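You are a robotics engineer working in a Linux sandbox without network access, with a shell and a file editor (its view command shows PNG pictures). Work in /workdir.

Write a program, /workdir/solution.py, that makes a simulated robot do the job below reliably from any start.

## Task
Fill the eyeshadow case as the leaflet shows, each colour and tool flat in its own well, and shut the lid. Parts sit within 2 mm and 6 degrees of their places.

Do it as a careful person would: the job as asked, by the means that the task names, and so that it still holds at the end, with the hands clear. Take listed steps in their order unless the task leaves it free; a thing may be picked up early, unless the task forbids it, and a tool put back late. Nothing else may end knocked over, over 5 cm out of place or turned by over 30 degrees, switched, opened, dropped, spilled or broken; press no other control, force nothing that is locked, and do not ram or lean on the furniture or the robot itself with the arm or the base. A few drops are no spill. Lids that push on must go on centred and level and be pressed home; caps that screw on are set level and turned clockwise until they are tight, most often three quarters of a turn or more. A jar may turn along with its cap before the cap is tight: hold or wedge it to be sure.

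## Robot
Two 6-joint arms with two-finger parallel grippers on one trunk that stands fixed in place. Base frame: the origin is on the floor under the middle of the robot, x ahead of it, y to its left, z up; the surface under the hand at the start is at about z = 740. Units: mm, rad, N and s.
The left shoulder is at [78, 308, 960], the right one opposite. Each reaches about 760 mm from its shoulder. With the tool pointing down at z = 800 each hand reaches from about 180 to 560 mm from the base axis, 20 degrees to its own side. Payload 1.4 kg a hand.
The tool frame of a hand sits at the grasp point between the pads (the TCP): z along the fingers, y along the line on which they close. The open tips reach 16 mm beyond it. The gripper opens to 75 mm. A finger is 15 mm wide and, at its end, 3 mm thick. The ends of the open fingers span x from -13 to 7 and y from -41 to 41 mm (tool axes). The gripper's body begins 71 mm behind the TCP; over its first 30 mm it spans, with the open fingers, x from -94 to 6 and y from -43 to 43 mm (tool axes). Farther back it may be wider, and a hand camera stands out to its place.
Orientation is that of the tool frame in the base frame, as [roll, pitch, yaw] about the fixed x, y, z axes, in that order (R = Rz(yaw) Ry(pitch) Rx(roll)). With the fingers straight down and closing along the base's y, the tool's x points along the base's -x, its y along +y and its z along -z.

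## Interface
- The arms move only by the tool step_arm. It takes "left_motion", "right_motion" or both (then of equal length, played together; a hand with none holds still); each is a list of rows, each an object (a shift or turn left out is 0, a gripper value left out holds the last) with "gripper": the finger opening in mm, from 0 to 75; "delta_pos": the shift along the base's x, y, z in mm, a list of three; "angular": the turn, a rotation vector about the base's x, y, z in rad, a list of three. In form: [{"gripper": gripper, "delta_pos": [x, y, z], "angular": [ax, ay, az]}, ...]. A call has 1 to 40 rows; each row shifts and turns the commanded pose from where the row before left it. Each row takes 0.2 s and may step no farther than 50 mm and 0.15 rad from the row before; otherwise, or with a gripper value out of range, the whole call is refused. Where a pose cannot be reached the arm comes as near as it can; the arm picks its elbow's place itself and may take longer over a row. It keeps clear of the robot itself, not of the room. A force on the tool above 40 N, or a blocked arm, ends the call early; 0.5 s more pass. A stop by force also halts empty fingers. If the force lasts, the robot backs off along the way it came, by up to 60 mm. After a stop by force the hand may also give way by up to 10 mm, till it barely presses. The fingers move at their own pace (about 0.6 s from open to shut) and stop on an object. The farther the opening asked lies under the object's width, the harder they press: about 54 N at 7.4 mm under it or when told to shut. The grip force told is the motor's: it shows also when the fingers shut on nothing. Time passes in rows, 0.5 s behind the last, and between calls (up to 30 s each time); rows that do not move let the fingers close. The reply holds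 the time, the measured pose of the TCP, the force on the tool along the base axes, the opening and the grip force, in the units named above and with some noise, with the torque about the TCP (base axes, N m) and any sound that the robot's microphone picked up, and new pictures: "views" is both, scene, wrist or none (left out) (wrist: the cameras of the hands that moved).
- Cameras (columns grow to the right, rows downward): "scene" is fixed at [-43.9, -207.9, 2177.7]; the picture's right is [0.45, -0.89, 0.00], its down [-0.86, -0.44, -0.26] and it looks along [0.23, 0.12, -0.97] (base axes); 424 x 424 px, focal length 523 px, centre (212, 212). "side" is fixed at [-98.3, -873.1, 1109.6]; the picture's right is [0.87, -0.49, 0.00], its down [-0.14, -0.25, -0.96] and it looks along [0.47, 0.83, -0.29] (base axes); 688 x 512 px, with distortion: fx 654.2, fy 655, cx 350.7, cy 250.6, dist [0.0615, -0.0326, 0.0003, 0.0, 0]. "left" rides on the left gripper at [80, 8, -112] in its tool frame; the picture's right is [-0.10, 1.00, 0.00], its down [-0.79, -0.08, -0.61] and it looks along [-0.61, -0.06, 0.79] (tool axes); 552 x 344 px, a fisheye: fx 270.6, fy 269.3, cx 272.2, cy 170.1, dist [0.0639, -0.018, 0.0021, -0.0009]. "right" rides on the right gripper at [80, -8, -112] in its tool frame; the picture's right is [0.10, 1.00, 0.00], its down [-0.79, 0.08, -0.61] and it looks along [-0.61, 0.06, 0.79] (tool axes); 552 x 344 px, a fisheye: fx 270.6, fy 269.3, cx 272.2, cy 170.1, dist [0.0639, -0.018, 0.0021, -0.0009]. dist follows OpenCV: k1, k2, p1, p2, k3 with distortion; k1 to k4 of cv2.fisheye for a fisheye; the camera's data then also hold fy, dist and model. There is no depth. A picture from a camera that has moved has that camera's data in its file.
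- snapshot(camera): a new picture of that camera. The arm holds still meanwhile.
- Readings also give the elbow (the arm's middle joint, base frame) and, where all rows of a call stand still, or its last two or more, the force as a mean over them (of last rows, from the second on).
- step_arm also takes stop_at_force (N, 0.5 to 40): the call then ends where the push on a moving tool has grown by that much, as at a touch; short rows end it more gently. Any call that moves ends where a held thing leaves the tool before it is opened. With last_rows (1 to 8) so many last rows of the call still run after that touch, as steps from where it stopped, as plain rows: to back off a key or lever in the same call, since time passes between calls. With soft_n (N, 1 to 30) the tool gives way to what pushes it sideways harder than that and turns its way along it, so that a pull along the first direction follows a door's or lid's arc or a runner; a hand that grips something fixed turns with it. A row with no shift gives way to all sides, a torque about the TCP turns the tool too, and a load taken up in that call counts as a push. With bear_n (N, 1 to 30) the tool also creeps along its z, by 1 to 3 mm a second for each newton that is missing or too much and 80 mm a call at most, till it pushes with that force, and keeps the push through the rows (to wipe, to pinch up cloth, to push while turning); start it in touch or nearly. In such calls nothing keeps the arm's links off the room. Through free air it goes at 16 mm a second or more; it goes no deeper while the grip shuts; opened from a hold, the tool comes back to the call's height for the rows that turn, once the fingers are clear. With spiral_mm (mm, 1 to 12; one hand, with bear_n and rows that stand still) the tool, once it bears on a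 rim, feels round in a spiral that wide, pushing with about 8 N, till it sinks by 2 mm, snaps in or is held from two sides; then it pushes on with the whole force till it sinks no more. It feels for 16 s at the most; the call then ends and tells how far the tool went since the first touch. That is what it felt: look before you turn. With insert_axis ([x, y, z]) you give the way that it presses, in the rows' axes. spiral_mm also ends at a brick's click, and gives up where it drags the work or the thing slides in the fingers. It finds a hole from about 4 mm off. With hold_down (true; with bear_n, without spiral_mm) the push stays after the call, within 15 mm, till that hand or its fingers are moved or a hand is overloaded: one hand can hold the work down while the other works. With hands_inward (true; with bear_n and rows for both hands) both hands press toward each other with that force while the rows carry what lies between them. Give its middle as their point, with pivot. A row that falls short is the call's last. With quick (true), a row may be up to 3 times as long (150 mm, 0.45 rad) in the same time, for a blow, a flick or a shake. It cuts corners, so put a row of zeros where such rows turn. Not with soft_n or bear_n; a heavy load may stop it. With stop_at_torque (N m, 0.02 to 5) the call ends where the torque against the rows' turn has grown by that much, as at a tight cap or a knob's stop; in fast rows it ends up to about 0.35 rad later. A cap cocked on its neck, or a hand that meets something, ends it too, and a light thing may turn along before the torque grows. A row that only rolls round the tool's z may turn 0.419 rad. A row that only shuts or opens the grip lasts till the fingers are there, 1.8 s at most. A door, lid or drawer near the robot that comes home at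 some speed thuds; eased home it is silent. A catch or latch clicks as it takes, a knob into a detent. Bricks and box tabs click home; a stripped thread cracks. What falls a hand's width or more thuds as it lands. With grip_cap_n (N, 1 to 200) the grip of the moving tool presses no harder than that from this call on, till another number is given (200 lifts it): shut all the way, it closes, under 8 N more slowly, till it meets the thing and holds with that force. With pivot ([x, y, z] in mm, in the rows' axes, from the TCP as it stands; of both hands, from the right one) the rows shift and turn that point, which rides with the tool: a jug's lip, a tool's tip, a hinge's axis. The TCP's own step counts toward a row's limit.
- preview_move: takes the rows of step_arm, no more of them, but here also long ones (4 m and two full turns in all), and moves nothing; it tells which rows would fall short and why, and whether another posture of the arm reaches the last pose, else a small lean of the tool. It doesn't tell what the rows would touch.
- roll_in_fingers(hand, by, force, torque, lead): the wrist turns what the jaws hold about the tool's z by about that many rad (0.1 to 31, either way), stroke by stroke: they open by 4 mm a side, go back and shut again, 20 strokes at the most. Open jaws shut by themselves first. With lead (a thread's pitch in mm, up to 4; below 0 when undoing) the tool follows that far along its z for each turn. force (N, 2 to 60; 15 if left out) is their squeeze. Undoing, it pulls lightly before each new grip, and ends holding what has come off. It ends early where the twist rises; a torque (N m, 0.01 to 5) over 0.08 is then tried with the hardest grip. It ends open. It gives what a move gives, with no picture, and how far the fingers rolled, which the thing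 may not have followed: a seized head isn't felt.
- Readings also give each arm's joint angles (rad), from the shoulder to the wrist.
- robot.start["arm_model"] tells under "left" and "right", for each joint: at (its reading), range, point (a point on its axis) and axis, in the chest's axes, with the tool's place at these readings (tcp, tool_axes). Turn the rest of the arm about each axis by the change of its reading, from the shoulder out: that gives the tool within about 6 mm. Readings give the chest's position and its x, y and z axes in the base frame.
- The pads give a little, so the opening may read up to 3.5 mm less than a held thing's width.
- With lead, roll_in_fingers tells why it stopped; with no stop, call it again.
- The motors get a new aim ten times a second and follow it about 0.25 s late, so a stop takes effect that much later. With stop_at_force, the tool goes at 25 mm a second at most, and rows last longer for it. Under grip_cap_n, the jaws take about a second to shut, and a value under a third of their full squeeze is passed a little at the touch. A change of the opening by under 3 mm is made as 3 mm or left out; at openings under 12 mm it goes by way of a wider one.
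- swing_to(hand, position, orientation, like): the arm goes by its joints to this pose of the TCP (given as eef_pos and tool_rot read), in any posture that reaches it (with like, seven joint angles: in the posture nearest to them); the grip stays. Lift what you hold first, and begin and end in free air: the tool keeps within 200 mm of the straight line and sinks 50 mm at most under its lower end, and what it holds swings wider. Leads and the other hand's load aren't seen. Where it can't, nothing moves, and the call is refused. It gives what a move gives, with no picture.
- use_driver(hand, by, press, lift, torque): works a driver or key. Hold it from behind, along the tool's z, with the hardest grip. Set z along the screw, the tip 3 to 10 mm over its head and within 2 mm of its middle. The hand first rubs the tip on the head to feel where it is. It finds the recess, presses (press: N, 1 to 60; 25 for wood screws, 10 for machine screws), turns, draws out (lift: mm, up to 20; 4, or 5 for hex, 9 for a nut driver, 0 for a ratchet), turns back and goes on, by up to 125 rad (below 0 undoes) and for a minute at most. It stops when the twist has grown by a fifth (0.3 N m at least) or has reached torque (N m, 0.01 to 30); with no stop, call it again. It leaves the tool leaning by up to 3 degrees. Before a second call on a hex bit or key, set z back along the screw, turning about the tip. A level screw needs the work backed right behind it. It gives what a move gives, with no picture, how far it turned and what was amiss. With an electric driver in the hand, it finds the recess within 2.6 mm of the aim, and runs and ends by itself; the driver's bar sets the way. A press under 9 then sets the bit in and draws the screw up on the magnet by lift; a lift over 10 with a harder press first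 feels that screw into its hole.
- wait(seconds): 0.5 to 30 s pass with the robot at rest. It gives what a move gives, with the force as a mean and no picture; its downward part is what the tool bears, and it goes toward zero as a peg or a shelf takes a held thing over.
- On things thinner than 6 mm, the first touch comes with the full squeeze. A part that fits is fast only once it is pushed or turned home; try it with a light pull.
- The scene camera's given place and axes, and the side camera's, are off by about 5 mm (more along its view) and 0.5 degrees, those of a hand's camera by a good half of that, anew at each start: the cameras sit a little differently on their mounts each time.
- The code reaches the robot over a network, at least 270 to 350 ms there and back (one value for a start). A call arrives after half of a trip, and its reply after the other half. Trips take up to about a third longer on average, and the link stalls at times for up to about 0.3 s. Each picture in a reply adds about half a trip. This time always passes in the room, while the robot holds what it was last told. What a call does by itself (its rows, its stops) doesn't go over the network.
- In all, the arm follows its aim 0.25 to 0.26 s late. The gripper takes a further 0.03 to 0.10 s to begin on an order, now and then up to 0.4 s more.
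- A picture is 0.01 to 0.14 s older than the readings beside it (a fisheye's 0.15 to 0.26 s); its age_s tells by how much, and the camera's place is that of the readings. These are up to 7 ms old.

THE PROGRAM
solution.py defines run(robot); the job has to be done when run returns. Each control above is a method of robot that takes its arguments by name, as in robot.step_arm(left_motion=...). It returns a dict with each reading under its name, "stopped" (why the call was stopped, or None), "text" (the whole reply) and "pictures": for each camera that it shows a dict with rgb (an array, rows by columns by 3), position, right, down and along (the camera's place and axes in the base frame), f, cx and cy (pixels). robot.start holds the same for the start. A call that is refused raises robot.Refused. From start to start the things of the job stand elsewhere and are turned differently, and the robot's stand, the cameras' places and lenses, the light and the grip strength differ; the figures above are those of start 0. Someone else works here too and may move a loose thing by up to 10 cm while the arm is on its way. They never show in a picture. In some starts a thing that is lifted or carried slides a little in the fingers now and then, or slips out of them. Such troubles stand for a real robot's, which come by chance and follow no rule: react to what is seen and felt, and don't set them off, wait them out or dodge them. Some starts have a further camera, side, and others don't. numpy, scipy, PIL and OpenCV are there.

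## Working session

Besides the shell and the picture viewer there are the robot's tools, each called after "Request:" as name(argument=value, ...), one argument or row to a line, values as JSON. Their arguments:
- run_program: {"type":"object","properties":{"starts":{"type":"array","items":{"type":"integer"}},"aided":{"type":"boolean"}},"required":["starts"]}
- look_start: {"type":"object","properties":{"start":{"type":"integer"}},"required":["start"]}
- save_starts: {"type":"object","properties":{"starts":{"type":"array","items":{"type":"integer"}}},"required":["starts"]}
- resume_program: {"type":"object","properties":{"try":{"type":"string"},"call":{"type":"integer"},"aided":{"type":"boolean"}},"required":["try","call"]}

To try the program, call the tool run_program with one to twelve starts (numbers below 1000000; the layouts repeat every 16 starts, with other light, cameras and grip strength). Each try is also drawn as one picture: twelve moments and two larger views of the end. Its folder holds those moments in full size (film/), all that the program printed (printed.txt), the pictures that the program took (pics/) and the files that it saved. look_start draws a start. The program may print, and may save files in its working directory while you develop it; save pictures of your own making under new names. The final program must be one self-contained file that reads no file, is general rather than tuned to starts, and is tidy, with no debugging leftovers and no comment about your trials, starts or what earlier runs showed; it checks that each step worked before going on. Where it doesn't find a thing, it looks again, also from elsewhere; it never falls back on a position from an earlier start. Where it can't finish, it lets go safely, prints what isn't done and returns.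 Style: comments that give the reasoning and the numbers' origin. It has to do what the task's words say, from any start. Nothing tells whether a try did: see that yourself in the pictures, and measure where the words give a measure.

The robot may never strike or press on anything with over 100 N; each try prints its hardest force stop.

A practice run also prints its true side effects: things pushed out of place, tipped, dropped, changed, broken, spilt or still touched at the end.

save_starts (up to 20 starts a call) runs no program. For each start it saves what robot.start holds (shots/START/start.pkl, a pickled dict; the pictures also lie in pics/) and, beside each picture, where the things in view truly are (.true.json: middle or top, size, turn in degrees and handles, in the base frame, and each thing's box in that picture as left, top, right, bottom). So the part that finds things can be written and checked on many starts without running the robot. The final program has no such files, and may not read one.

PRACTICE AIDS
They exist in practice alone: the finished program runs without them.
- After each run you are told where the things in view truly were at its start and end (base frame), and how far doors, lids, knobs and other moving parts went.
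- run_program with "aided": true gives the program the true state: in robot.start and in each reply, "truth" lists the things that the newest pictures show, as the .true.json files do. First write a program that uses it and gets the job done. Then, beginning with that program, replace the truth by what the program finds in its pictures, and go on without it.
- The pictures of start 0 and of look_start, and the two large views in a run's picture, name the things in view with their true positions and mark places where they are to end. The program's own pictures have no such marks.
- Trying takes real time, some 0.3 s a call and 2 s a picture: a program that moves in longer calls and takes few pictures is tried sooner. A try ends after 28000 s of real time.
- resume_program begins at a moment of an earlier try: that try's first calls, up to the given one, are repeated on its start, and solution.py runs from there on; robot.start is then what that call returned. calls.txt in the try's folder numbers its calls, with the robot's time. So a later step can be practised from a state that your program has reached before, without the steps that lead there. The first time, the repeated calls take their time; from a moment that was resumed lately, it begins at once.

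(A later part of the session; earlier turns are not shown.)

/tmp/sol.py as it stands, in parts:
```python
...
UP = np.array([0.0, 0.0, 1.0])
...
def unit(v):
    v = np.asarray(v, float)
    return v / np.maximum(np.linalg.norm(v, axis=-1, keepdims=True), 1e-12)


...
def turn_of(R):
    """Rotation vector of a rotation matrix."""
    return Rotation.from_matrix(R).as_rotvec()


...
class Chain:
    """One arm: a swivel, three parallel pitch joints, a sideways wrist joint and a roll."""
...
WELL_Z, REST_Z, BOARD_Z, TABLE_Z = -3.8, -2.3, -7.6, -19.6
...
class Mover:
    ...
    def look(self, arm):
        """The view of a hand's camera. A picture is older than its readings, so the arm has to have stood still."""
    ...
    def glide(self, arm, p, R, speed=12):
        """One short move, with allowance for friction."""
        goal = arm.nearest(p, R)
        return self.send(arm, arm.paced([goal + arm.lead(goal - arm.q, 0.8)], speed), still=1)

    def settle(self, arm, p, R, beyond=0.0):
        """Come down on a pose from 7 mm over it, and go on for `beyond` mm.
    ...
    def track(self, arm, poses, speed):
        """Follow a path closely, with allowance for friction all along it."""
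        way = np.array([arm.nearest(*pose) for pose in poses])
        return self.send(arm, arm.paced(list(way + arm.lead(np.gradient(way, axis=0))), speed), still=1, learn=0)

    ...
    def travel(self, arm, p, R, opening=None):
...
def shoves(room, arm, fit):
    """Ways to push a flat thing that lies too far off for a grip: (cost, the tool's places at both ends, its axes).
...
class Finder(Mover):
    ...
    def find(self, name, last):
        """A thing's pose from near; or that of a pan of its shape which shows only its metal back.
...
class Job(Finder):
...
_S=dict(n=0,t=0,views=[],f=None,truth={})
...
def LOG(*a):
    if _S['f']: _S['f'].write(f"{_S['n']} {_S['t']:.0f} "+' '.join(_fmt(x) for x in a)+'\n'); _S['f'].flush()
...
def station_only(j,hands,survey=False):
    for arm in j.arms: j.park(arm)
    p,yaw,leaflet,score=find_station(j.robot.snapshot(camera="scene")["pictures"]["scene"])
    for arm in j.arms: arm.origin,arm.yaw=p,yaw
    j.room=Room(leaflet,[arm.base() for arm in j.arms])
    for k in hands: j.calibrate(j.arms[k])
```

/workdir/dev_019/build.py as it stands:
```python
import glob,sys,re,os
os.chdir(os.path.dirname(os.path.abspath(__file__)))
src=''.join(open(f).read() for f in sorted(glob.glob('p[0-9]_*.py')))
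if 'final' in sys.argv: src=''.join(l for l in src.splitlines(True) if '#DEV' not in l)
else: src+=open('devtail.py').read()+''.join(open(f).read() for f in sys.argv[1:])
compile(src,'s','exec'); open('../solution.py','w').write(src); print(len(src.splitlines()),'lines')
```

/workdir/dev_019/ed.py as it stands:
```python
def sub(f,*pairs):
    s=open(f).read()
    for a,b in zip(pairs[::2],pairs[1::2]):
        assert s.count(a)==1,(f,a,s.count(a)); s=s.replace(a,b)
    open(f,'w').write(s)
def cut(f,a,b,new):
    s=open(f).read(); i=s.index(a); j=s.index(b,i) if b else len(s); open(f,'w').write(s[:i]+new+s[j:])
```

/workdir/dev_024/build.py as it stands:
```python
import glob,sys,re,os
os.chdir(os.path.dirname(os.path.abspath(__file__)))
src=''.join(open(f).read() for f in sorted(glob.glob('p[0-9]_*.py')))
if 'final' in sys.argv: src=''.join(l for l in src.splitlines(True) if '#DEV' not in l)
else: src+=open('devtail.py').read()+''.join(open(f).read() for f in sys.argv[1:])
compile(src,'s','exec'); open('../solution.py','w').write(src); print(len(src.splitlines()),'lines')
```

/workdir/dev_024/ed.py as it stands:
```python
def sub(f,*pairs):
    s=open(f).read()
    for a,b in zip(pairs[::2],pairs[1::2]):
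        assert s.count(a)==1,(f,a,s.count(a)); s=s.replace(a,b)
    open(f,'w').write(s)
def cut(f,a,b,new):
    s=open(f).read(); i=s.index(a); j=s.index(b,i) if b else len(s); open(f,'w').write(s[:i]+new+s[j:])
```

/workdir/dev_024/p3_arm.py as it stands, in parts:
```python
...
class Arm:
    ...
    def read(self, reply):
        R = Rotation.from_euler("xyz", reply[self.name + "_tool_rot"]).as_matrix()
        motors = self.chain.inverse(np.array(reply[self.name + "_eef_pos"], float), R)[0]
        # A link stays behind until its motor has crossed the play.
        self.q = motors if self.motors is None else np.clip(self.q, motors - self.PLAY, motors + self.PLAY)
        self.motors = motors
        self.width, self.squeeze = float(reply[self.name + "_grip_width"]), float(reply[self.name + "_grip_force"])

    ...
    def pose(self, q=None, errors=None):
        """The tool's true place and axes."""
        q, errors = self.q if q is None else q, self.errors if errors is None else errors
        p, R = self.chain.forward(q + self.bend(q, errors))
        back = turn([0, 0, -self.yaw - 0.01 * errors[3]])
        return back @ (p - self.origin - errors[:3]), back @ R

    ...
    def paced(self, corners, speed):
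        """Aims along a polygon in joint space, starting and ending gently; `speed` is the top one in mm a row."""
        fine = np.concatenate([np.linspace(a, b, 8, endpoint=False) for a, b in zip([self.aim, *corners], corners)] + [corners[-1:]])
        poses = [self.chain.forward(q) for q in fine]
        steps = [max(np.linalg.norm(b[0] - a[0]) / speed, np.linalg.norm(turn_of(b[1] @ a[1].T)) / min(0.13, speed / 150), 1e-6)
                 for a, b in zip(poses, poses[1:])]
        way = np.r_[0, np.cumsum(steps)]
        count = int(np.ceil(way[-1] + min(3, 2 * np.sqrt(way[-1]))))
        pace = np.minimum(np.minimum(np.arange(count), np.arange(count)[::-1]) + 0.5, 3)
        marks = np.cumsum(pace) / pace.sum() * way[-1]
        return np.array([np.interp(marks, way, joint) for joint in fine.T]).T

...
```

```bash
cd /workdir && cat dev/p8_find.py; cat dev/devtail.py; cat dev/p5_room.py
```

```text
# ---------------------------------------------------------------- seeing where things are

class Finder(Mover):
    """The arms as carriers of their cameras, and a memory of what these have seen."""

    def __init__(self, robot):
        super().__init__(robot)
        self.seen = []  # for each loose thing its possible poses, best first
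        self.carried = set()  # the names of those that have been picked up

    def set_up(self):
        for arm in self.arms:
            self.park(arm)
        for _ in range(3):
            p, yaw, leaflet, score = find_station(self.robot.snapshot(camera="scene")["pictures"]["scene"])
            if score > 0.45:
                break
        else:
            raise Stuck("the case is not in the scene camera's picture")
        LOG('station', p, yaw, leaflet, score) #DEV
        for arm in self.arms:
            arm.origin, arm.yaw = p, yaw
        case.p, case.R = np.zeros(3), np.eye(3)
        self.room = Room(leaflet, [arm.base() for arm in self.arms])
        for arm in self.arms:
            self.calibrate(arm)

    def calibrate(self, arm):
        """Learn the arm's and the camera's errors: from the fingers over the light board, then from the case."""
        def from_above(x, y, z, yaw, opening, pitch=0):
            p = np.array([x, y * arm.side, z], float)
            poses = [(p, tool_axes(arm.bearing(p) + yaw * arm.side, rad(a))) for a in range(pitch, 50, 4)]
            self.travel(arm, *min(poses, key=lambda pose: arm.effort(*pose)), opening)
            return self.look(arm)

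        fingers = [from_above(-30, 250, 110, 0.3, 75)]
        self.grip(arm, 30)
        fingers.append(self.look(arm))
        arm.find_fingers(fingers[0])
        # The first picture has to show an end of the case, or it could be anywhere along its sides.
        for first in ((-40, 150, 150, 0, 75), (-20, 190, 190, -0.6, 75), (-70, 90, 190, 0.6, 75)):
            arm.errors[:12], cases = 0, []
            for stop in (first, (-10, 60, 75, 0.8, 45), (0, 40, 70, -0.5, 45), (-10, 110, 65, 1.3, 45),
                         (10, 100, 100, -1.0, 45), (30, 10, 60, 0.2, 45, 24), (20, 130, 50, 0.4, 45)):
                cases.append(from_above(*stop))
                arm.find_case(cases[-1], 64 if len(cases) == 1 else 24)
                arm.calibrate(cases, fingers, (14, 8, 5))
            support = arm.calibrate(cases, fingers, (3, 3))
            LOG('calibrated', arm.name, support, arm.errors) #DEV
            if support > 0.75:
                break
        else:
            raise Stuck(f"the {arm.name} camera does not agree with its arm")
        arm.learnt, arm.lens = arm.errors.copy(), cases[-1]
        for view in fingers[:1] + cases[::2]:
            arm.place(view)
            view.board = board_colour(view) if board_colour(view) is not None else view.board
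            self.note(view)
        for x, y in ((235, 250), (-70, 280), (-90, 90)):
            self.note(self.look_at(arm, np.array([x, y * arm.side, BOARD_Z]), 270))

    def note(self, view, near=None, radius=0.0):
        """Enter the things in a picture, or those round a place; better sights replace earlier ones of the same spot."""
        # The leaflet's drawings and the robot's own parts can look like pans.
        found = [fits for fits in find_pans(view, near, radius) + find_tools(view)
                 if self.room.fixed(view.on_level(view.pixel(fits[0].p), TABLE_Z + 20)) > -8 and not self.at_home(fits[0])]
        for fits in found:
            self.weigh(fits)
            # From behind, a pan on its rim mirrors other colours; that sight must not keep out the one of its face.
            same = [old for old in self.seen if np.linalg.norm(old[0].p - fits[0].p) < 14]
            worse = [old for old in same if fits[0].doubt < old[0].doubt + 1.5 * (near is not None)]
            if all(old in worse or old[0].name != fits[0].name for old in same):
                self.seen = [old for old in self.seen if old not in worse] + [fits]
        self.forget()
        LOG('note', [(f[0].name, *f[0].p.round().astype(int).tolist(), round(np.degrees(f[0].tilt)), str(round(f[0].doubt, 1))) for f in found if f[0].doubt < 5]) #DEV
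        return found

    def at_home(self, fit):
        """Whether a sight is of a thing that is known to be in its well."""
        view = fit.sights[-1].view
        spot = view.on_level(view.pixel(fit.p), WELL_Z + HEIGHT)
        return any(SHAPE[name].distance(spot, *case.seat(name)) < 1 + 6 * SHAPE[name].tool for name in self.room.filled)

    def weigh(self, fits):
        """Add to each sight what else is known."""
        for fit in fits:
            # Once the true white or grey is in its well, what looks like it can only be a pan's bare back.
            if fit.name in NEUTRAL and fit.name in self.room.filled:
                fit.name = "metal"
            # The case's dark slots make shapes of their own. Little lies on it but what has been carried there.
            unlikely = case.distance(fit.p) < 0 and (fit.name not in self.carried or fit.tilt > 0.9)
            fit.doubt += 3 * (self.room.fixed(fit.p) < -3 or unlikely)

    def expect(self, fit, name, p, R):
        """Enter a thing where it has just been let go, to be looked for there first, and from its powder's side."""
        guess = copy.copy(fit)
        if fit.name == "metal":
            p, R = p - HEIGHT * R[:, 2], R * [1, -1, -1]
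        guess.name, guess.p, guess.R, guess.sights, guess.doubt, guess.flat = name, p, R, [], 3.9, False
        self.seen.append([guess])
        self.forget()

    def forget(self, place=None):
        """Drop what was seen at a place, and renew the list of what the hands must keep off."""
        if place is not None:
            self.seen = [fits for fits in self.seen if np.linalg.norm((fits[0].p - place)[:2]) > 14]
        best = {fit.name: fit for fit in sorted((fits[0] for fits in self.seen), key=lambda f: -f.doubt) if fit.name not in self.room.filled}
        self.room.loose = [f[0] for f in self.seen if f[0].doubt < (5 if f[0] is best.get(f[0].name) else 3)]

    def nearer_arm(self, p):
        return min(self.arms, key=lambda arm: np.linalg.norm((p - arm.base())[:2]) - 60 * (arm is self.busy))

    def inspect(self, fits):
        """Look at a thing from near, and from a second side if one picture leaves its pose open. None if it is gone."""
        arm, earlier = self.nearer_arm(fits[0].p), [copy.copy(sight) for sight in fits[0].sights[-1:]]
        arm.errors = arm.learnt.copy()
        # The earlier sight may be from afar and from the other arm, yet it helps to tell which way a pan leans.
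        for sight in earlier:
            sight.sway = 4.0
        sights, eyes, chances = earlier[:], [sight.view.p for sight in earlier], 1 + (fits[0].doubt < 4)
        for _ in range(4):
            place, rivals = fits[0].p, [f for f in fits if f.cost < fits[0].cost + 12]
            self.forget(place)
            self.room.loose.append(fits[0])
            try:
                view = self.look_at(arm, place, facing=[f.R[:, 2] for f in rivals[:2]], avoid=eyes, opening=max(arm.opening, 45))
            except Stuck:
                return None
            eyes.append(view.p)
            new = [f for f in self.note(view, place, 110) if np.linalg.norm(f[0].p - place) < 16]
            chances = np.inf if new else chances - 1
            if not chances:
                return None
            if not new:
                continue
            new = min(new, key=lambda f: f[0].doubt + (f[0].name != fits[0].name))
            shape = new[0].shape
            if new[0].flat and fits[0].flat and new[0].name == fits[0].name != "metal" and new[0].floor == fits[0].floor:
                return new[0]
            if shape is not fits[0].shape:
                sights, fits = [], []
            sights.append(new[0].sights[-1])
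            joint = [rest(shape, sights, f.p, f.R) for f in new + fits * (not shape.tool)]
            fits = distinct(f for f in joint if f and f.support > 0.7 and named(f).name != "well")
            self.weigh(fits)
            if not fits:
                fits, sights = new, sights[-1:]
            elif sum(s not in earlier for s in sights) > 1:
                break
        self.forget(fits[0].p)
        self.seen.append(fits[:1])
        self.forget()
        return fits[0]

    def search(self, last):
        """Pictures that between them show each spot in reach from above and, for a pan on its rim, from six sides.

        Each is the one that shows the most of what is yet unseen; spots near a thing's `last` place count most.
        """
        def grid(xs, ys, z):
            return np.array([[x, y, z] for x in xs for y in ys], float)

        X = grid(range(-150, 341, 35), range(-490, 491, 35), BOARD_Z)
        X = X[(self.room.fixed(X + 12 * UP) > 0) & (np.min([np.linalg.norm(X - a.base(), axis=1) for a in self.arms], 0) < 760)]
        sides = np.array([UP, *map(heading, np.arange(6) * np.pi / 3)])
        unseen = (0.05 + np.exp(-np.square(X - last).sum(1) / 130 ** 2))[:, None] * [8, 1, 1, 1, 1, 1, 1]
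        stops = []
        for arm in self.arms:
            arm.errors = arm.learnt.copy()
            for p in grid(range(-150, 271, 105), range(-525, 526, 105), 70):
                for R in (tool_axes(arm.bearing(p) + rad(a), rad(b)) for a in (0, -55, 55, -100, 100) for b in (-25, 0, 20, 40)):
                    if arm.effort(p, R) < 5 and self.room.crowding(p - 10 * UP, R, 45) == 0:
                        eye, axes = arm.camera(arm.joints(p, R)[0])
                        clear = arm.lens.shows(arm.lens.pixel(X, eye, axes), 25) & (np.linalg.norm(eye - X, axis=1) < 310)
                        stops.append((arm, p, R, clear[:, None] & (unit(eye - X) @ sides.T > 0.48)))
        for _ in range(40):
            worth = [unseen[shown].sum() / (1 + np.linalg.norm(p - arm.pose()[0]) / 900 + 0.5 * (arm is not self.busy))
                     for arm, p, _, shown in stops]
            arm, p, R, shown = stops.pop(int(np.argmax(worth)))
            arm.errors = arm.learnt.copy()
            if self.travel(arm, p, R, 45):
                unseen[shown] *= 0.2
                yield self.look(arm)

    def find(self, name, last):
        """A thing's pose from near; or that of a pan of its shape which shows only its metal back.

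        The longer the search, the more doubtful the sights that are followed up. Bare metal can look like white or
        grey, so white is taken late, and so is metal while one of the two is wanted.
        """
        def doubt(fit):
            extra = {name: 1.5 * (name == "white"), "metal": max(2, fit.doubt - 0.5) + 2 * (name in NEUTRAL and fit.flat)}
            return fit.doubt + extra.get(fit.name, np.inf) if fit.shape is SHAPE[name] else np.inf

        views, limit, inspected = self.search(last), 4.5, []
        for _ in range(70):
            fits = min(self.seen, key=lambda fits: doubt(fits[0]), default=None)
            if fits and doubt(fits[0]) < limit:
                if fits[0] in inspected:
                    return fits[0]
                fit = self.inspect(fits)
                inspected.append(fit)
                if fit is None or fit.doubt > 5.5:
                    self.forget((fit or fits[0]).p)
                if fit is None and doubt(fits[0]) < 3.5:
                    views = self.search(fits[0].p)
                continue
            view = next(views, None)
            if view is None:
                break
            self.note(view)
            limit = min(limit + 0.2, 8)
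        raise Stuck(f"the {name} is not to be seen")

    def trim(self, arm, view, but=None):
        return arm.trim(view, [name for name in WELL if name not in self.room.filled and name != but])

    def find_case(self, arm):
        """Look for the case from higher up, as far round its last place as it may have been moved."""
        for distance in (260, 330):
            view = self.look_at(arm, case.p, distance)
            edge = placed(case_outline(case.local(view.p))[::3], np.zeros(3), case.R)
            case.p, yaw, _ = match(view, [(cv2.GaussianBlur(view.grey, (0, 0), 2), edge)], around(case.p[0], 120, 5),
                                   around(case.p[1], 120, 5), around(0, 0.6, 0.04), 6)
            case.R = turn(yaw * UP) @ case.R
            LOG('case found at', case.p, yaw) #DEV
            if self.trim(arm, view):
                return
        raise Stuck("the case is not to be seen")

    def sits(self, arm, view, name):
        """Whether a thing lies in its well, by this picture and, if that leaves it open, by more from other sides.

        In the well it has 1 mm of play. With an edge on the rim it would be 3.8 mm higher at that side.
        """
        shape, sights, eyes = SHAPE[name], [], []
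        while True:
            fit = seated(self.trim(arm, view, name), name)
            if fit:
                sights += fit.sights
                amiss = misplaced(Fit(shape, sights, WELL[name], SEATED, AT_WELL, WELL_Z, 0.4, steady=True), name)
                LOG('sits?', name, len(sights), amiss, fit.p - WELL[name], np.degrees(fit.R[:2, 2]), fit.grow, fit.support) #DEV
                # One picture cannot tell a raised end of a tool from one that lies aside.
                if len(sights) > shape.tool and amiss < 1.5 + 0.2 * len(sights):
                    self.forget(case.seat(name)[0])
                    self.room.filled.append(name)
                    return True
                if len(sights) > shape.tool and amiss > 5 - len(sights):
                    return False
            else: #DEV
                LOG('sits?', name, 'no outline') #DEV
            eyes.append(view.p)
            if len(eyes) == 2 + bool(sights):
                return False
            view = self.look_at(arm, case.seat(name)[0], 150, facing=[unit([-0.6, 0, 1])] * shape.tool, avoid=eyes, opening=max(arm.opening, 45))


AT_WELL = np.array([3, 3, 3, 12, 12, 4])


def seated(view, name):
    """A thing at its well, in a view that is relative to the case; None if it does not show there."""
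    fit = view and follow(view, SHAPE[name], WELL[name], SEATED, (7, 4, 2.5), AT_WELL, floor=WELL_Z, dark=True)
    return fit if fit and fit.sights[0].shown > 0.6 and may_be(fit, name) else None


def misplaced(fit, name):
    """By how many mm a thing at its well is higher at one side, or off the middle.

    A pan that is not home shows it by its tilt, a tool, whose thin tip can overhang the rim, by its place; so the
    other measure is given some grace.
    """
    rise, off = np.ptp(fit.shape.corners @ fit.R[2]), np.linalg.norm((fit.p - WELL[name])[:2])
    return max(rise - 0.9, off) if fit.shape.tool else max(rise, off - 0.7)

# ---- development recorder
import pickle as _pk, traceback as _tb, time as _tm
np.set_printoptions(suppress=True,precision=2,linewidth=250)
_S=dict(n=0,t=0,views=[],f=None,truth={})
def _fmt(a):
    if isinstance(a,(float,np.floating)): return f'{a:.2f}'
    if isinstance(a,(list,tuple)): return '('+' '.join(_fmt(x) for x in a)+')'
    return str(a)
def LOG(*a):
    if _S['f']: _S['f'].write(f"{_S['n']} {_S['t']:.0f} "+' '.join(_fmt(x) for x in a)+'\n'); _S['f'].flush()
class _Rec:
    def __init__(s,r): s._r=r; s.start=r.start; s.Refused=r.Refused
    def __getattr__(s,k):
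        f=getattr(s._r,k)
        def g(**kw):
            if _S['t']>globals().get('CAP',1500): raise KeyboardInterrupt('CAP')
            r=f(**kw); _S['n']+=1; _S['t']=r.get('time_s',_S['t'])
            for h in HANDS:
                if h+'_contact_force' in r: _S[h+'F']=np.round(r[h+'_contact_force'])
            for t in r.get('truth') or []: _S['truth'][t['name']]=t
            odd=[l for l in r['text'].split('\n') if l.strip() and not l.startswith(('left_','right_','chest','time_s','left joints allow','right joints allow','stops so far','truth'))]
            if odd and k!='snapshot': LOG('TEXT',[l[:260] for l in odd])
            return r
        return g
_view=Arm.view
def _v(self,pic):
    v=_view(self,pic); v.call=_S['n']; v.hand=self.name; _S['views'].append(dict(call=_S['n'],hand=self.name,q=v.q,width=v.width,errors=self.errors.copy(),learnt=self.learnt.copy(),board=v.board,case=(case.p.copy(),case.R.copy()),filled=list(_S['job'].room.filled),meta={k:x for k,x in pic.items() if k!='rgb'})); return v
Arm.view=_v
_init=Mover.__init__
def _i(self,robot): _init(self,robot); _S['job']=self
Mover.__init__=_i
_run=run
def run(robot):
    _S['f']=open('log.txt','w'); t=_tm.process_time()
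    try: (globals().get('experiment') or _run)(_Rec(robot))
    except KeyboardInterrupt: LOG('CAP'); print('cap')
    except Exception: LOG(_tb.format_exc()); print(_tb.format_exc()[-500:])
    LOG('END cpu',_tm.process_time()-t)
    j=_S['job']; st={k:v for k,v in robot.start.items() if k!='pictures'}
    _pk.dump(dict(start=st,views=_S['views'],origin=j.arms[0].origin,yaw=j.arms[0].yaw,leaflet=j.room.leaflet if j.room else None,learnt={a.name:a.learnt for a in j.arms},truth=_S['truth']),open('rec.pkl','wb'))
def which(robot):
    "layout number, dev only"
    import sys; sys.path.insert(0,'/workdir')
    best=(1e9,-1)
    for s in range(16):
        st=_pk.load(open(f'/workdir/shots/{s}/start.pkl','rb'))
        best=min(best,(np.abs(np.array(st['left_eef_pos'])-robot.start['left_eef_pos']).sum()+np.abs(np.array(st['right_eef_pos'])-robot.start['right_eef_pos']).sum(),s))
    return best[1]
def station_only(j,hands,survey=False):
    for arm in j.arms: j.park(arm)
    p,yaw,leaflet,score=find_station(j.robot.snapshot(camera="scene")["pictures"]["scene"])
    for arm in j.arms: arm.origin,arm.yaw=p,yaw
    j.room=Room(leaflet,[arm.base() for arm in j.arms])
    for k in hands: j.calibrate(j.arms[k])


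# ---------------------------------------------------------------- what the hands must keep off

TIP = 17.1  # where the fingers touch: 1 mm beyond their given length
HINGE, LID_LENGTH, LID_OPEN = np.array([83.0, 0, 4.0]), 160.0, rad(150)


def finger_points(width):
    """Points on the fingers, in the tool frame: the tips, the slanting rear edge, the front edge and the back."""
    one = [[x, y, TIP] for x in (6.2, 1, -4.3) for y in (0, 2.8)]
    one += [[-9, 0, 10], [-14, 0, 4], [-14, 4.5, 4], [-29, 0, -13], [-29, 7.5, -13], [-54, 2, -40], [-54, 19, -40]]
    one += [[6.2, 0, 11], [6.2, 0, 6], [6.2, 4.5, 6], [6.2, 0, -1], [6.3, 0, -13], [6.3, 7.5, -13], [6.4, 14, -30], [6.5, 21, -45]]
    return np.concatenate([(np.array(one) + [0, width / 2, 0]) * [1, side, 1] for side in (-1, 1)])


def body_points(width):
    """Points on the gripper's body, its motor and the camera on its stalk."""
    half = max(43, width / 2 + 28)
    points = [[x, y, z] for x in (8, -43, -94) for y in (-half, 0, half) for z in (-65, -100)]
    points += [[-44 + x, y, z] for x, y in ((45, 0), (-45, 0), (0, 45), (0, -45)) for z in (-150, -210)]
    return np.array(points + [[80 + x, y, -112 + z] for x, z in ((-16, 10), (10, 18), (20, -8)) for y in (-22, 22)])


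HAND = np.concatenate([finger_points(50), body_points(50)])


class Room:
    """The fixed things round the case, and the loose ones as last seen."""

    def __init__(self, leaflet, bases):
        self.leaflet, self.bases = leaflet, np.array(bases)
        self.loose, self.filled = [], []
        self.lid_open = True

    def stand(self, X):
        """Distance of points from the arms' swivels, and from the plate 63 mm under these that juts 110 mm ahead."""
        ahead = (X - self.bases[0]) @ np.cross(unit(self.bases[0] - self.bases[1]), UP)
        swivels = [np.linalg.norm((X - base)[..., :2], axis=-1) - 72 for base in self.bases]
        return np.minimum.reduce([np.maximum(ahead - 110, X[..., 2] - self.bases[0, 2] + 63), *swivels])

    def fixed(self, X):
        """Distance of points from leaflet, tool rests, tray, lid and the robot itself."""
        x, y, z = np.moveaxis(X, -1, 0)
        u, v, w = np.moveaxis((X - self.leaflet[0] - UP * TABLE_Z) @ turn([0, 0, self.leaflet[1]]), -1, 0)
        parts = [np.maximum.reduce([w * np.cos(LEAN) - u * np.sin(LEAN), np.abs(v) - LEAFLET[0] / 2, w - LEAFLET[1]]),
                 np.maximum.reduce([outside(X, *RESTS), 14 - np.abs(y - RESTS[:, 1].mean()), z - 1]),
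                 np.maximum.reduce([y + 368, 85 - x, z - 25]), self.stand(X)]
        if self.lid_open:
            X = case.local(X)
            above = (X - HINGE) @ [-np.sin(LID_OPEN), 0, -np.cos(LID_OPEN)]
            parts.append(np.maximum(outside(X, np.array([HINGE[0], -CASE[1]]), np.array([232, CASE[1]])), above - 3))
        return np.minimum.reduce(parts)

    def gap(self, X, but=None):
        """Distance of points from everything but the ground and the thing at the place `but`."""
        gap = self.fixed(X)
        middle = X.reshape(-1, 3).mean(0)
        span = np.linalg.norm(X - middle, axis=-1).max()
        for shape, p, R in [(f.shape, f.p, f.R) for f in self.loose] + [(SHAPE[name], *case.seat(name)) for name in self.filled]:
            if np.linalg.norm(p - middle) < span + 45 and (but is None or np.linalg.norm(p - but) > 14):
                gap = np.minimum(gap, shape.distance(X, p, R))
        return gap

    def crowding(self, p, R, width, but=None, low=False):
        """A cost for how near a hand comes to things; infinite where it would touch. `low`: the tips work on the ground."""
        fingers, body = (p + points @ R.T for points in (finger_points(width), body_points(width)))
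        X = np.concatenate([fingers, body])
        gap = np.minimum(self.gap(X, but), X[:, 2] - ground(X, 3) + np.r_[np.full(len(fingers), 99.0 * low), np.zeros(len(body))])
        tight = min(gap[:len(fingers)].min() + 2, gap[len(fingers):].min() - 2)
        return np.inf if tight < 0 else 6 * max(0, 1 - tight / 9) ** 2
```

```bash
cd /workdir && ls runs | tail -20; cat runs/025_start106/log.txt | cut -c1-260 | tail -80
```

```text
022_start74
022_start90
023_start10
023_start13
023_start21
023_start26
023_start4
024_start101
024_start103
024_start104
024_start106
024_start107
024_start108
024_start111
024_start82
024_start94
024_start96
024_start97
024_start99
025_start106
22 53 calibrated left 0.90 [ 16.3  -13.11  -0.75  -0.23   0.5   -0.96  -6.69  -1.58   7.93   0.15  -0.78  -0.51   3.31   0.45  -2.38  -0.23   0.05   0.09]
22 53 note ((blue -32 226 1 0 2.2) (teal 70 207 1 0 2.3) (green 18 236 1 0 1.7) (brown -38 355 -6 87 2.3) (metal 47 594 4 36 3.9) (grey 125 208 1 0 4.1))
22 53 note ((blue -31 225 1 0 1.8) (teal 71 206 1 0 1.8) (green 20 235 1 0 2.0) (white 122 206 6 87 4.0) (metal 30 337 8 36 4.4))
22 53 note ((champagne -204 -32 -3 16 4.0))
22 53 note ()
22 53 note ((teal 71 206 1 0 2.1) (green 19 235 1 0 1.3) (blue -31 225 1 0 2.6))
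24 71 note ((purple 254 313 -11 0 1.9) (yellow 199 197 1 0 2.5) (pearl 282 260 9 87 4.0))
26 77 note ((blue -33 226 1 0 2.3) (green 17 236 1 0 2.0) (brown -40 355 -5 33 2.6) (metal -139 223 -11 0 2.4) (pink -126 301 -6 90 2.7) (grey 124 208 2 0 3.3))
28 84 note ((rose -102 -271 1 0 3.0) (blue -31 224 1 0 1.8) (green 19 235 1 0 1.7) (teal 71 205 1 0 2.4) (champagne 145 351 -2 22 3.5) (grey 128 206 1 0 4.2))
31 93 note ((purple 253 315 -11 0 2.1))
31 93 found [253.03 314.77 -10.62]
31 93 way 12.85 [260.74 307.92  -7.07] [249.85 309.45  -7.07] [ 0.79 -0.11 -0.6 ] [-0.6   0.08 -0.8 ] 2.94
31 93 way 12.92 [262.33 319.23  -7.07] [251.43 320.76  -7.07] [ 0.79 -0.11 -0.6 ] [ 0.6  -0.08  0.8 ] 3.02
31 93 way 15.84 [262.3  306.96  -7.5 ] [251.4  308.49  -7.5 ] [ 0.81 -0.11 -0.57] [-0.57  0.08 -0.82] 5.27
31 93 way 15.92 [264.09 319.73  -7.5 ] [253.2  321.26  -7.5 ] [ 0.81 -0.11 -0.57] [ 0.57 -0.08  0.82] 5.34
31 93 way inf [268.82 305.29  -8.16] [252.97 307.52  -8.16] [ 0.84 -0.12 -0.53] [-0.52  0.07 -0.85] 3.92
32 105   q [  82. 1498.  534.  246. 1524. 1445.] robot [  82. 1496.  541.  244. 1524. 1447.] aim [  86. 1512.  525.  247. 1534. 1452.] pose [261.93 310.64  20.83] F [ 8. -0. -2.]
33 106   q [  82. 1494.  549.  241. 1524. 1446.] robot [  82. 1494.  552.  241. 1524. 1447.] aim [  86. 1512.  525.  247. 1534. 1452.] pose [260.56 310.72  18.45] F [-1.  1.  0.]
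33 106 not still [-1.37  0.08 -2.38]
34 107   q [  82. 1494.  549.  241. 1524. 1446.] robot [  82. 1494.  552.  241. 1524. 1447.] aim [  86. 1512.  525.  247. 1534. 1452.] pose [260.56 310.72  18.35] F [-2.  1.  1.]
34 107     aim [  82. 1526.  514.  241. 1534. 1447.] [261.91 311.14  10.53]
34 107     aim [  77. 1541.  504.  236. 1535. 1442.] [262.36 314.34   5.87]
34 107     aim [  73. 1555.  493.  231. 1535. 1438.] [262.73 317.54   1.2 ]
34 107     aim [  69. 1570.  482.  225. 1536. 1433.] [263.04 320.76  -3.47]
34 107     aim [  69. 1570.  482.  225. 1536. 1433.] [263.04 320.76  -3.47]
34 107     aim [  83. 1572.  480.  245. 1537. 1453.] [259.44 310.61  -6.9 ]
34 107     aim [  86. 1577.  474.  246. 1539. 1455.] [259.16 308.83  -8.34]
34 107     aim [  91. 1584.  466.  249. 1543. 1459.] [258.75 306.29 -10.39]
34 107     aim [  93. 1591.  458.  250. 1545. 1461.] [258.59 305.01 -12.22]
34 107     aim [  93. 1599.  450.  250. 1545. 1461.] [258.67 305.01 -13.84]
34 107     aim [  93. 1606.  443.  250. 1545. 1461.] [258.75 305.   -15.37]
34 107     aim [  93. 1613.  435.  250. 1545. 1461.] [258.8  305.   -16.91]
34 107     aim [  93. 1620.  427.  250. 1545. 1461.] [258.85 304.99 -18.45]
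35 111   q [  89. 1637.  371.  251. 1531. 1453.] robot [  89. 1634.  380.  246. 1534. 1454.] aim [  93. 1626.  413.  261. 1544. 1460.] pose [265.62 306.79  -6.43] F [ 6.  0. -2.]
35 111   settle [ 5.   -0.41  0.64] [ -0.17 -53.41  92.53 -12.95   4.13   0.62] [  4. -12.  42.  10.  13.   8.] [ 0.  1. -1.  0.  0.  0.]
36 112   q [  89. 1633.  380.  239. 1532. 1454.] robot [  89. 1634.  379.  239. 1532. 1454.] aim [  93. 1626.  413.  261. 1544. 1460.] pose [266.51 306.81  -5.06] F [ 7. -0.  0.]
36 112 not still [0.89 0.03 1.37]
37 114   q [  89. 1630.  386.  236. 1532. 1454.] robot [  89. 1634.  380.  239. 1534. 1454.] aim [  93. 1626.  413.  261. 1544. 1460.] pose [266.42 306.81  -5.06] F [ 6.  0. -1.]
37 114     aim [  92. 1623.  415.  259. 1544. 1460.] [259.1  305.18 -17.58]
37 114     aim [  91. 1615.  424.  255. 1542. 1459.] [259.69 305.59 -14.95]
37 114     aim [  90. 1602.  438.  249. 1540. 1457.] [260.61 306.27 -10.57]
37 114     aim [  88. 1586.  454.  242. 1537. 1454.] [261.66 307.1   -5.29]
37 114     aim [  86. 1571.  471.  234. 1534. 1452.] [262.63 307.94  -0.  ]
37 114     aim [  85. 1518.  575.  180. 1533. 1451.] [259.42 308.69   1.67]
37 114     aim [  84. 1474.  666.  132. 1532. 1450.] [255.07 309.29   1.64]
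37 114     aim [  84. 1452.  713.  108. 1532. 1450.] [252.46 309.66   1.62]
37 114     aim [  84. 1445.  727.  100. 1532. 1450.] [251.58 309.78   1.61]
38 116   q [  85. 1380.  733.  -11. 1526. 1457.] robot [  86. 1381.  733.   -9. 1527. 1457.] aim [  84. 1447.  722.  106. 1532. 1451.] pose [274.71 305.67  67.52] F [-12.   1.   6.]
39 118   q [  85. 1406.  754.   54. 1525. 1456.] robot [  86. 1408.  752.   56. 1527. 1457.] aim [  84. 1447.  722.  106. 1532. 1451.] pose [258.9  306.72  26.7 ] F [-14.   0.   4.]
39 118 not still [-15.81   1.06 -40.82]
40 119   q [  85. 1415.  749.   80. 1525. 1456.] robot [  86. 1415.  749.   82. 1527. 1457.] aim [  84. 1447.  722.  106. 1532. 1451.] pose [254.91 307.02  17.59] F [-12.   2.   3.]
40 119 not still [-3.99  0.3  -9.1 ]
41 120   q [  85. 1416.  748.   80. 1525. 1456.] robot [  86. 1415.  749.   82. 1527. 1457.] aim [  84. 1447.  722.  106. 1532. 1451.] pose [255.01 307.01  17.59] F [-12.   1.   3.]
42 121   q [  85. 1415.  748.   80. 1525. 1456.] robot [  86. 1415.  747.   82. 1527. 1457.] aim [  84. 1447.  722.  106. 1532. 1451.] pose [255.01 307.01  17.69] F [-12.   2.   3.]
43 124   q [  90. 1505.  473.  331. 1536. 1453.] robot [  91. 1504.  476.  328. 1536. 1454.] aim [  94. 1468.  503.  326. 1545. 1448.] pose [260.4  306.68  27.15] F [11. -1. -2.]
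44 125   q [  90. 1502.  487.  328. 1535. 1452.] robot [  91. 1503.  487.  328. 1536. 1454.] aim [  94. 1468.  503.  326. 1545. 1448.] pose [258.47 306.83  23.12] F [10. -1. -3.]
44 125 not still [-1.92  0.15 -4.03]
45 126   q [  90. 1502.  487.  328. 1535. 1452.] robot [  91. 1503.  487.  328. 1536. 1454.] aim [  94. 1468.  503.  326. 1545. 1448.] pose [258.47 306.79  23.13] F [ 9. -1. -2.]
45 126 END cpu 33.24
```

```bash
cd /workdir; ls runs/025_start106 runs/025_start106/pics | head -60
```

```text
runs/025_start106:
calls.txt
film
film.png
log.txt
pics
printed.txt
rec.pkl
solution.py

runs/025_start106/pics:
000_left.json
000_left.png
000_right.json
000_right.png
000_scene.json
000_scene.png
000_side.json
000_side.png
004_scene.json
004_scene.png
008_left.json
008_left.png
010_left.json
010_left.png
013_left.json
013_left.png
016_left.json
016_left.png
019_left.json
019_left.png
022_left.json
022_left.png
025_left.json
025_left.png
028_left.json
028_left.png
030_left.json
030_left.png
033_left.json
033_left.png
036_left.json
036_left.png
039_left.json
039_left.png
043_left.json
043_left.png
046_left.json
046_left.png
047_left.json
047_left.png
050_left.json
050_left.png
051_left.json
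051_left.png
053_left.json
053_left.png
055_left.json
055_left.png
056_left.json
```

```bash
cd /workdir && cat runs/025_start106/calls.txt | tail -16 | cut -c1-700; grep -n "shove\|found purple\|plan purple\|TEXT" runs/024_start106/log.txt | cut -c1-250 | tail -50
```

```text
30 91.6 s swing_to
31 92.6 s step_arm
32 105.2 s step_arm
33 106.3 s step_arm
34 107.4 s step_arm
35 111.3 s step_arm
36 112.3 s step_arm
37 113.5 s step_arm
38 116.5 s step_arm
39 117.5 s step_arm
40 118.8 s step_arm
41 119.9 s step_arm
42 121.1 s step_arm
43 123.7 s step_arm
44 124.8 s step_arm
45 126.0 s step_arm
371:354 956 shove -2.05 [199.82 195.8    1.39] [220.71 183.13   5.34] [147.74 207.7    5.34] [ 0.74 -0.25 -0.63] [-0.6   0.2  -0.78] 8.92
373:357 990 shoved [-0.28 -3.57 -3.13] [ 3.07 -2.03  1.03]
582:578 1588 found purple [253.66 315.43 -10.66] [ 0. -0.  1.] -19.60 True 2.11
583:578 1588 plan purple inf None False
584:578 1588 plan purple inf None False
585:578 1588 shove 12.80 [253.66 315.43 -10.66] [261.36 308.57  -7.07] [250.47 310.11  -7.07] [ 0.79 -0.11 -0.6 ] [-0.6   0.08 -0.8 ] 2.43
587:581 1610 shoved [ 3.79 -0.73 -1.24] [25.93 -3.75 72.57]
591:587 1627 found purple [255.93 312.91 -10.6 ] [ 0. -0.  1.] -19.60 True 2.33
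592:587 1627 plan purple inf None False
593:587 1627 plan purple inf None False
594:587 1627 shove 17.15 [255.93 312.91 -10.6 ] [267.   317.83  -7.5 ] [256.11 319.4   -7.5 ] [ 0.81 -0.12 -0.57] [ 0.57 -0.08  0.82] 2.25
596:590 1642 shoved [ 2.88 -3.16  2.03] [19.29 -5.65 60.98]
598:594 1652 found purple [251.02 314.5  -10.63] [-0. -0.  1.] -19.60 True 1.70
599:594 1652 plan purple inf None False
600:594 1652 plan purple inf None False
601:594 1652 shove 15.36 [251.02 314.5  -10.63] [258.71 307.63  -7.07] [252.77 308.48  -7.07] [ 0.79 -0.11 -0.6 ] [-0.6   0.09 -0.8 ] 4.89
603:597 1672 shoved [ 1.85 -3.49  2.81] [ 5.64 -2.49 16.35]
605:600 1683 found purple [253.23 313.18 -10.61] [ 0. -0.  1.] -19.60 True 2.32
606:600 1683 plan purple inf None False
607:600 1683 plan purple inf None False
608:600 1683 shove 14.68 [253.23 313.18 -10.61] [262.54 317.6   -7.07] [251.66 319.18  -7.07] [ 0.79 -0.11 -0.6 ] [ 0.6  -0.09  0.8 ] 2.62
610:603 1702 shoved [ -5.27  -1.52 -18.07] [26.72 -5.58 73.61]
613:609 1716 found purple [268.4  317.7  -10.66] [ 0. -0.  1.] -19.60 True 1.83
614:609 1716 plan purple inf None False
615:609 1716 plan purple inf None False
875:808 2209 found purple [266.35 316.29 -10.62] [ 0. -0.  1.] -19.60 True 1.63
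876:808 2209 plan purple inf None False
877:808 2209 plan purple inf None False
994:879 2400 found purple [267.48 315.76 -10.67] [-0.  0.  1.] -19.60 True 1.78
995:879 2400 plan purple inf None False
996:879 2400 plan purple inf None False
```

```bash
cd /workdir/dev && cat > /tmp/e.py <<'EOF'
from ed import *
sub('p3_arm.py','''        steps = [max(np.linalg.norm(b[0] - a[0]) / speed, np.linalg.norm(turn_of(b[1] @ a[1].T)) / min(0.13, speed / 150), 1e-6)
                 for a, b in zip(poses, poses[1:])]
        way = np.r_[0, np.cumsum(steps)]
''','''        steps = [max(np.linalg.norm(b[0] - a[0]) / speed, np.linalg.norm(turn_of(b[1] @ a[1].T)) / min(0.13, speed / 150), 1e-6)
                 for a, b in zip(poses, poses[1:])]
        # Near full stretch a small shift takes a large turn of the elbow, which would set the arm swinging.
        way = np.r_[0, np.cumsum(np.maximum(steps, np.abs(np.diff(fine[:, 2])) * 200 / speed))]
''')
EOF
python3 -c "exec(open('/tmp/e.py').read())"
cat > e_far.py <<'EOF'
CAP=420
def experiment(robot):
    j=Job(robot); station_only(j,[0]); arm=j.arms[0]; j.arms=[arm]
    fit=j.find('purple',np.array([60,240,BOARD_Z])); LOG('found',fit.p)
    send=j.send
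    def s2(arm,aims=(),*a,**k):
        if len(aims) and len(aims)<45 and globals().get('VERB'):
            for q in aims: LOG('    aim',q*1000//1,arm.pose(q)[0])
        r=send(arm,aims,*a,**k)
        LOG('  q',arm.motors*1000//1,'robot',np.array(j.reply['left_joint angles'])[Chain.USED]*1000,'aim',arm.aim*1000//1,'pose',arm.pose()[0],'F',_S['leftF'])
        return r
    j.send=s2
    ways=sorted(shoves(j.room,arm,fit),key=lambda w:w[0])
    cost,p,end,R=ways[0]; arm.errors=arm.learnt.copy()
    LOG('way',p,end)
    up=35*UP
    for speed in (12,6,3):
        LOG('AIR speed',speed)
        j.travel(arm,p+up+20*UP,R,0); j.settle(arm,p+up,R); j.send(arm,still=1)
        j.track(arm,[(at+up,R) for at in np.linspace(p,end,6)],speed)
        for _ in range(3): j.send(arm,still=1,learn=0)
    LOG('REAL')
    j.travel(arm,p+24*UP,R,0); j.look(arm)
    miss=j.settle(arm,p,R,beyond=5.0); j.look(arm)
    low=UP*(np.clip(miss[2],-3,2)-1)
    globals()['VERB']=1
    j.track(arm,[(at+low,R) for at in np.linspace(p,end,6)],4); j.look(arm); j.look(arm)
    globals()['VERB']=0
    j.glide(arm,arm.pose()[0]-8*unit(end-p)+28*UP,R); j.look(arm)
EOF
python3 build.py e_far.py
```

```text
2385 lines
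```

Request:
run_program(
  starts=[106],
  aided=true,
)

```text
start 106: the program ran to its end; ended at 159 s after 62 calls; force stops 0; side effects: none; picture: runs/026_start106/film.png
truly, at the start (base frame, mm): white eyeshadow pan middle [374.0, 237.0, 751.0], turned 88.0 degrees; yellow eyeshadow pan middle [691.0, 83.0, 756.0], turned -31.0 degrees; orange eyeshadow pan middle [370.0, 61.0, 753.0], turned -93.0 degrees; red eyeshadow pan middle [533.0, 239.0, 751.0], turned 92.0 degrees; pink eyeshadow pan middle [370.0, 189.0, 754.0], turned -90.0 degrees; purple eyeshadow pan middle [746.0, 201.0, 745.0], turned -125.0 degrees; green eyeshadow pan middle [510.0, 124.0, 756.0], turned -103.0 degrees; teal eyeshadow pan middle [562.0, 95.0, 756.0], turned 41.0 degrees; blue eyeshadow pan middle [460.0, 114.0, 756.0], turned 95.0 degrees; grey eyeshadow pan middle [620.0, 95.0, 756.0], turned -91.0 degrees; brown eyeshadow pan middle [453.0, 241.0, 750.0], turned 104.0 degrees; black eyeshadow pan middle [353.0, 111.0, 744.0], turned 82.0 degrees; deep pearl pan middle [464.0, -513.0, 744.0], turned 0.0 degrees; deep champagne pan middle [580.0, -432.0, 756.0], turned 168.0 degrees; deep rose pan middle [389.0, -381.0, 756.0], turned -101.0 degrees; deep bronze pan middle [517.0, -329.0, 756.0], turned 16.0 degrees
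truly, at the end (base frame, mm): white eyeshadow pan middle [374.0, 237.0, 751.0], turned 88.0 degrees; yellow eyeshadow pan middle [691.0, 83.0, 756.0], turned -31.0 degrees; orange eyeshadow pan middle [370.0, 61.0, 753.0], turned -93.0 degrees; red eyeshadow pan middle [533.0, 239.0, 751.0], turned 92.0 degrees; pink eyeshadow pan middle [370.0, 189.0, 754.0], turned -90.0 degrees; purple eyeshadow pan middle [743.0, 201.0, 745.0], turned -125.0 degrees; green eyeshadow pan middle [510.0, 124.0, 756.0], turned -103.0 degrees; teal eyeshadow pan middle [562.0, 95.0, 756.0], turned 41.0 degrees; blue eyeshadow pan middle [460.0, 114.0, 756.0], turned 95.0 degrees; grey eyeshadow pan middle [620.0, 95.0, 756.0], turned -91.0 degrees; brown eyeshadow pan middle [453.0, 241.0, 750.0], turned 104.0 degrees; black eyeshadow pan middle [353.0, 111.0, 744.0], turned 82.0 degrees; deep pearl pan middle [464.0, -513.0, 744.0], turned 0.0 degrees; deep champagne pan middle [580.0, -432.0, 756.0], turned 168.0 degrees; deep rose pan middle [389.0, -381.0, 756.0], turned -101.0 degrees; deep bronze pan middle [517.0, -329.0, 756.0], turned 16.0 degrees
```

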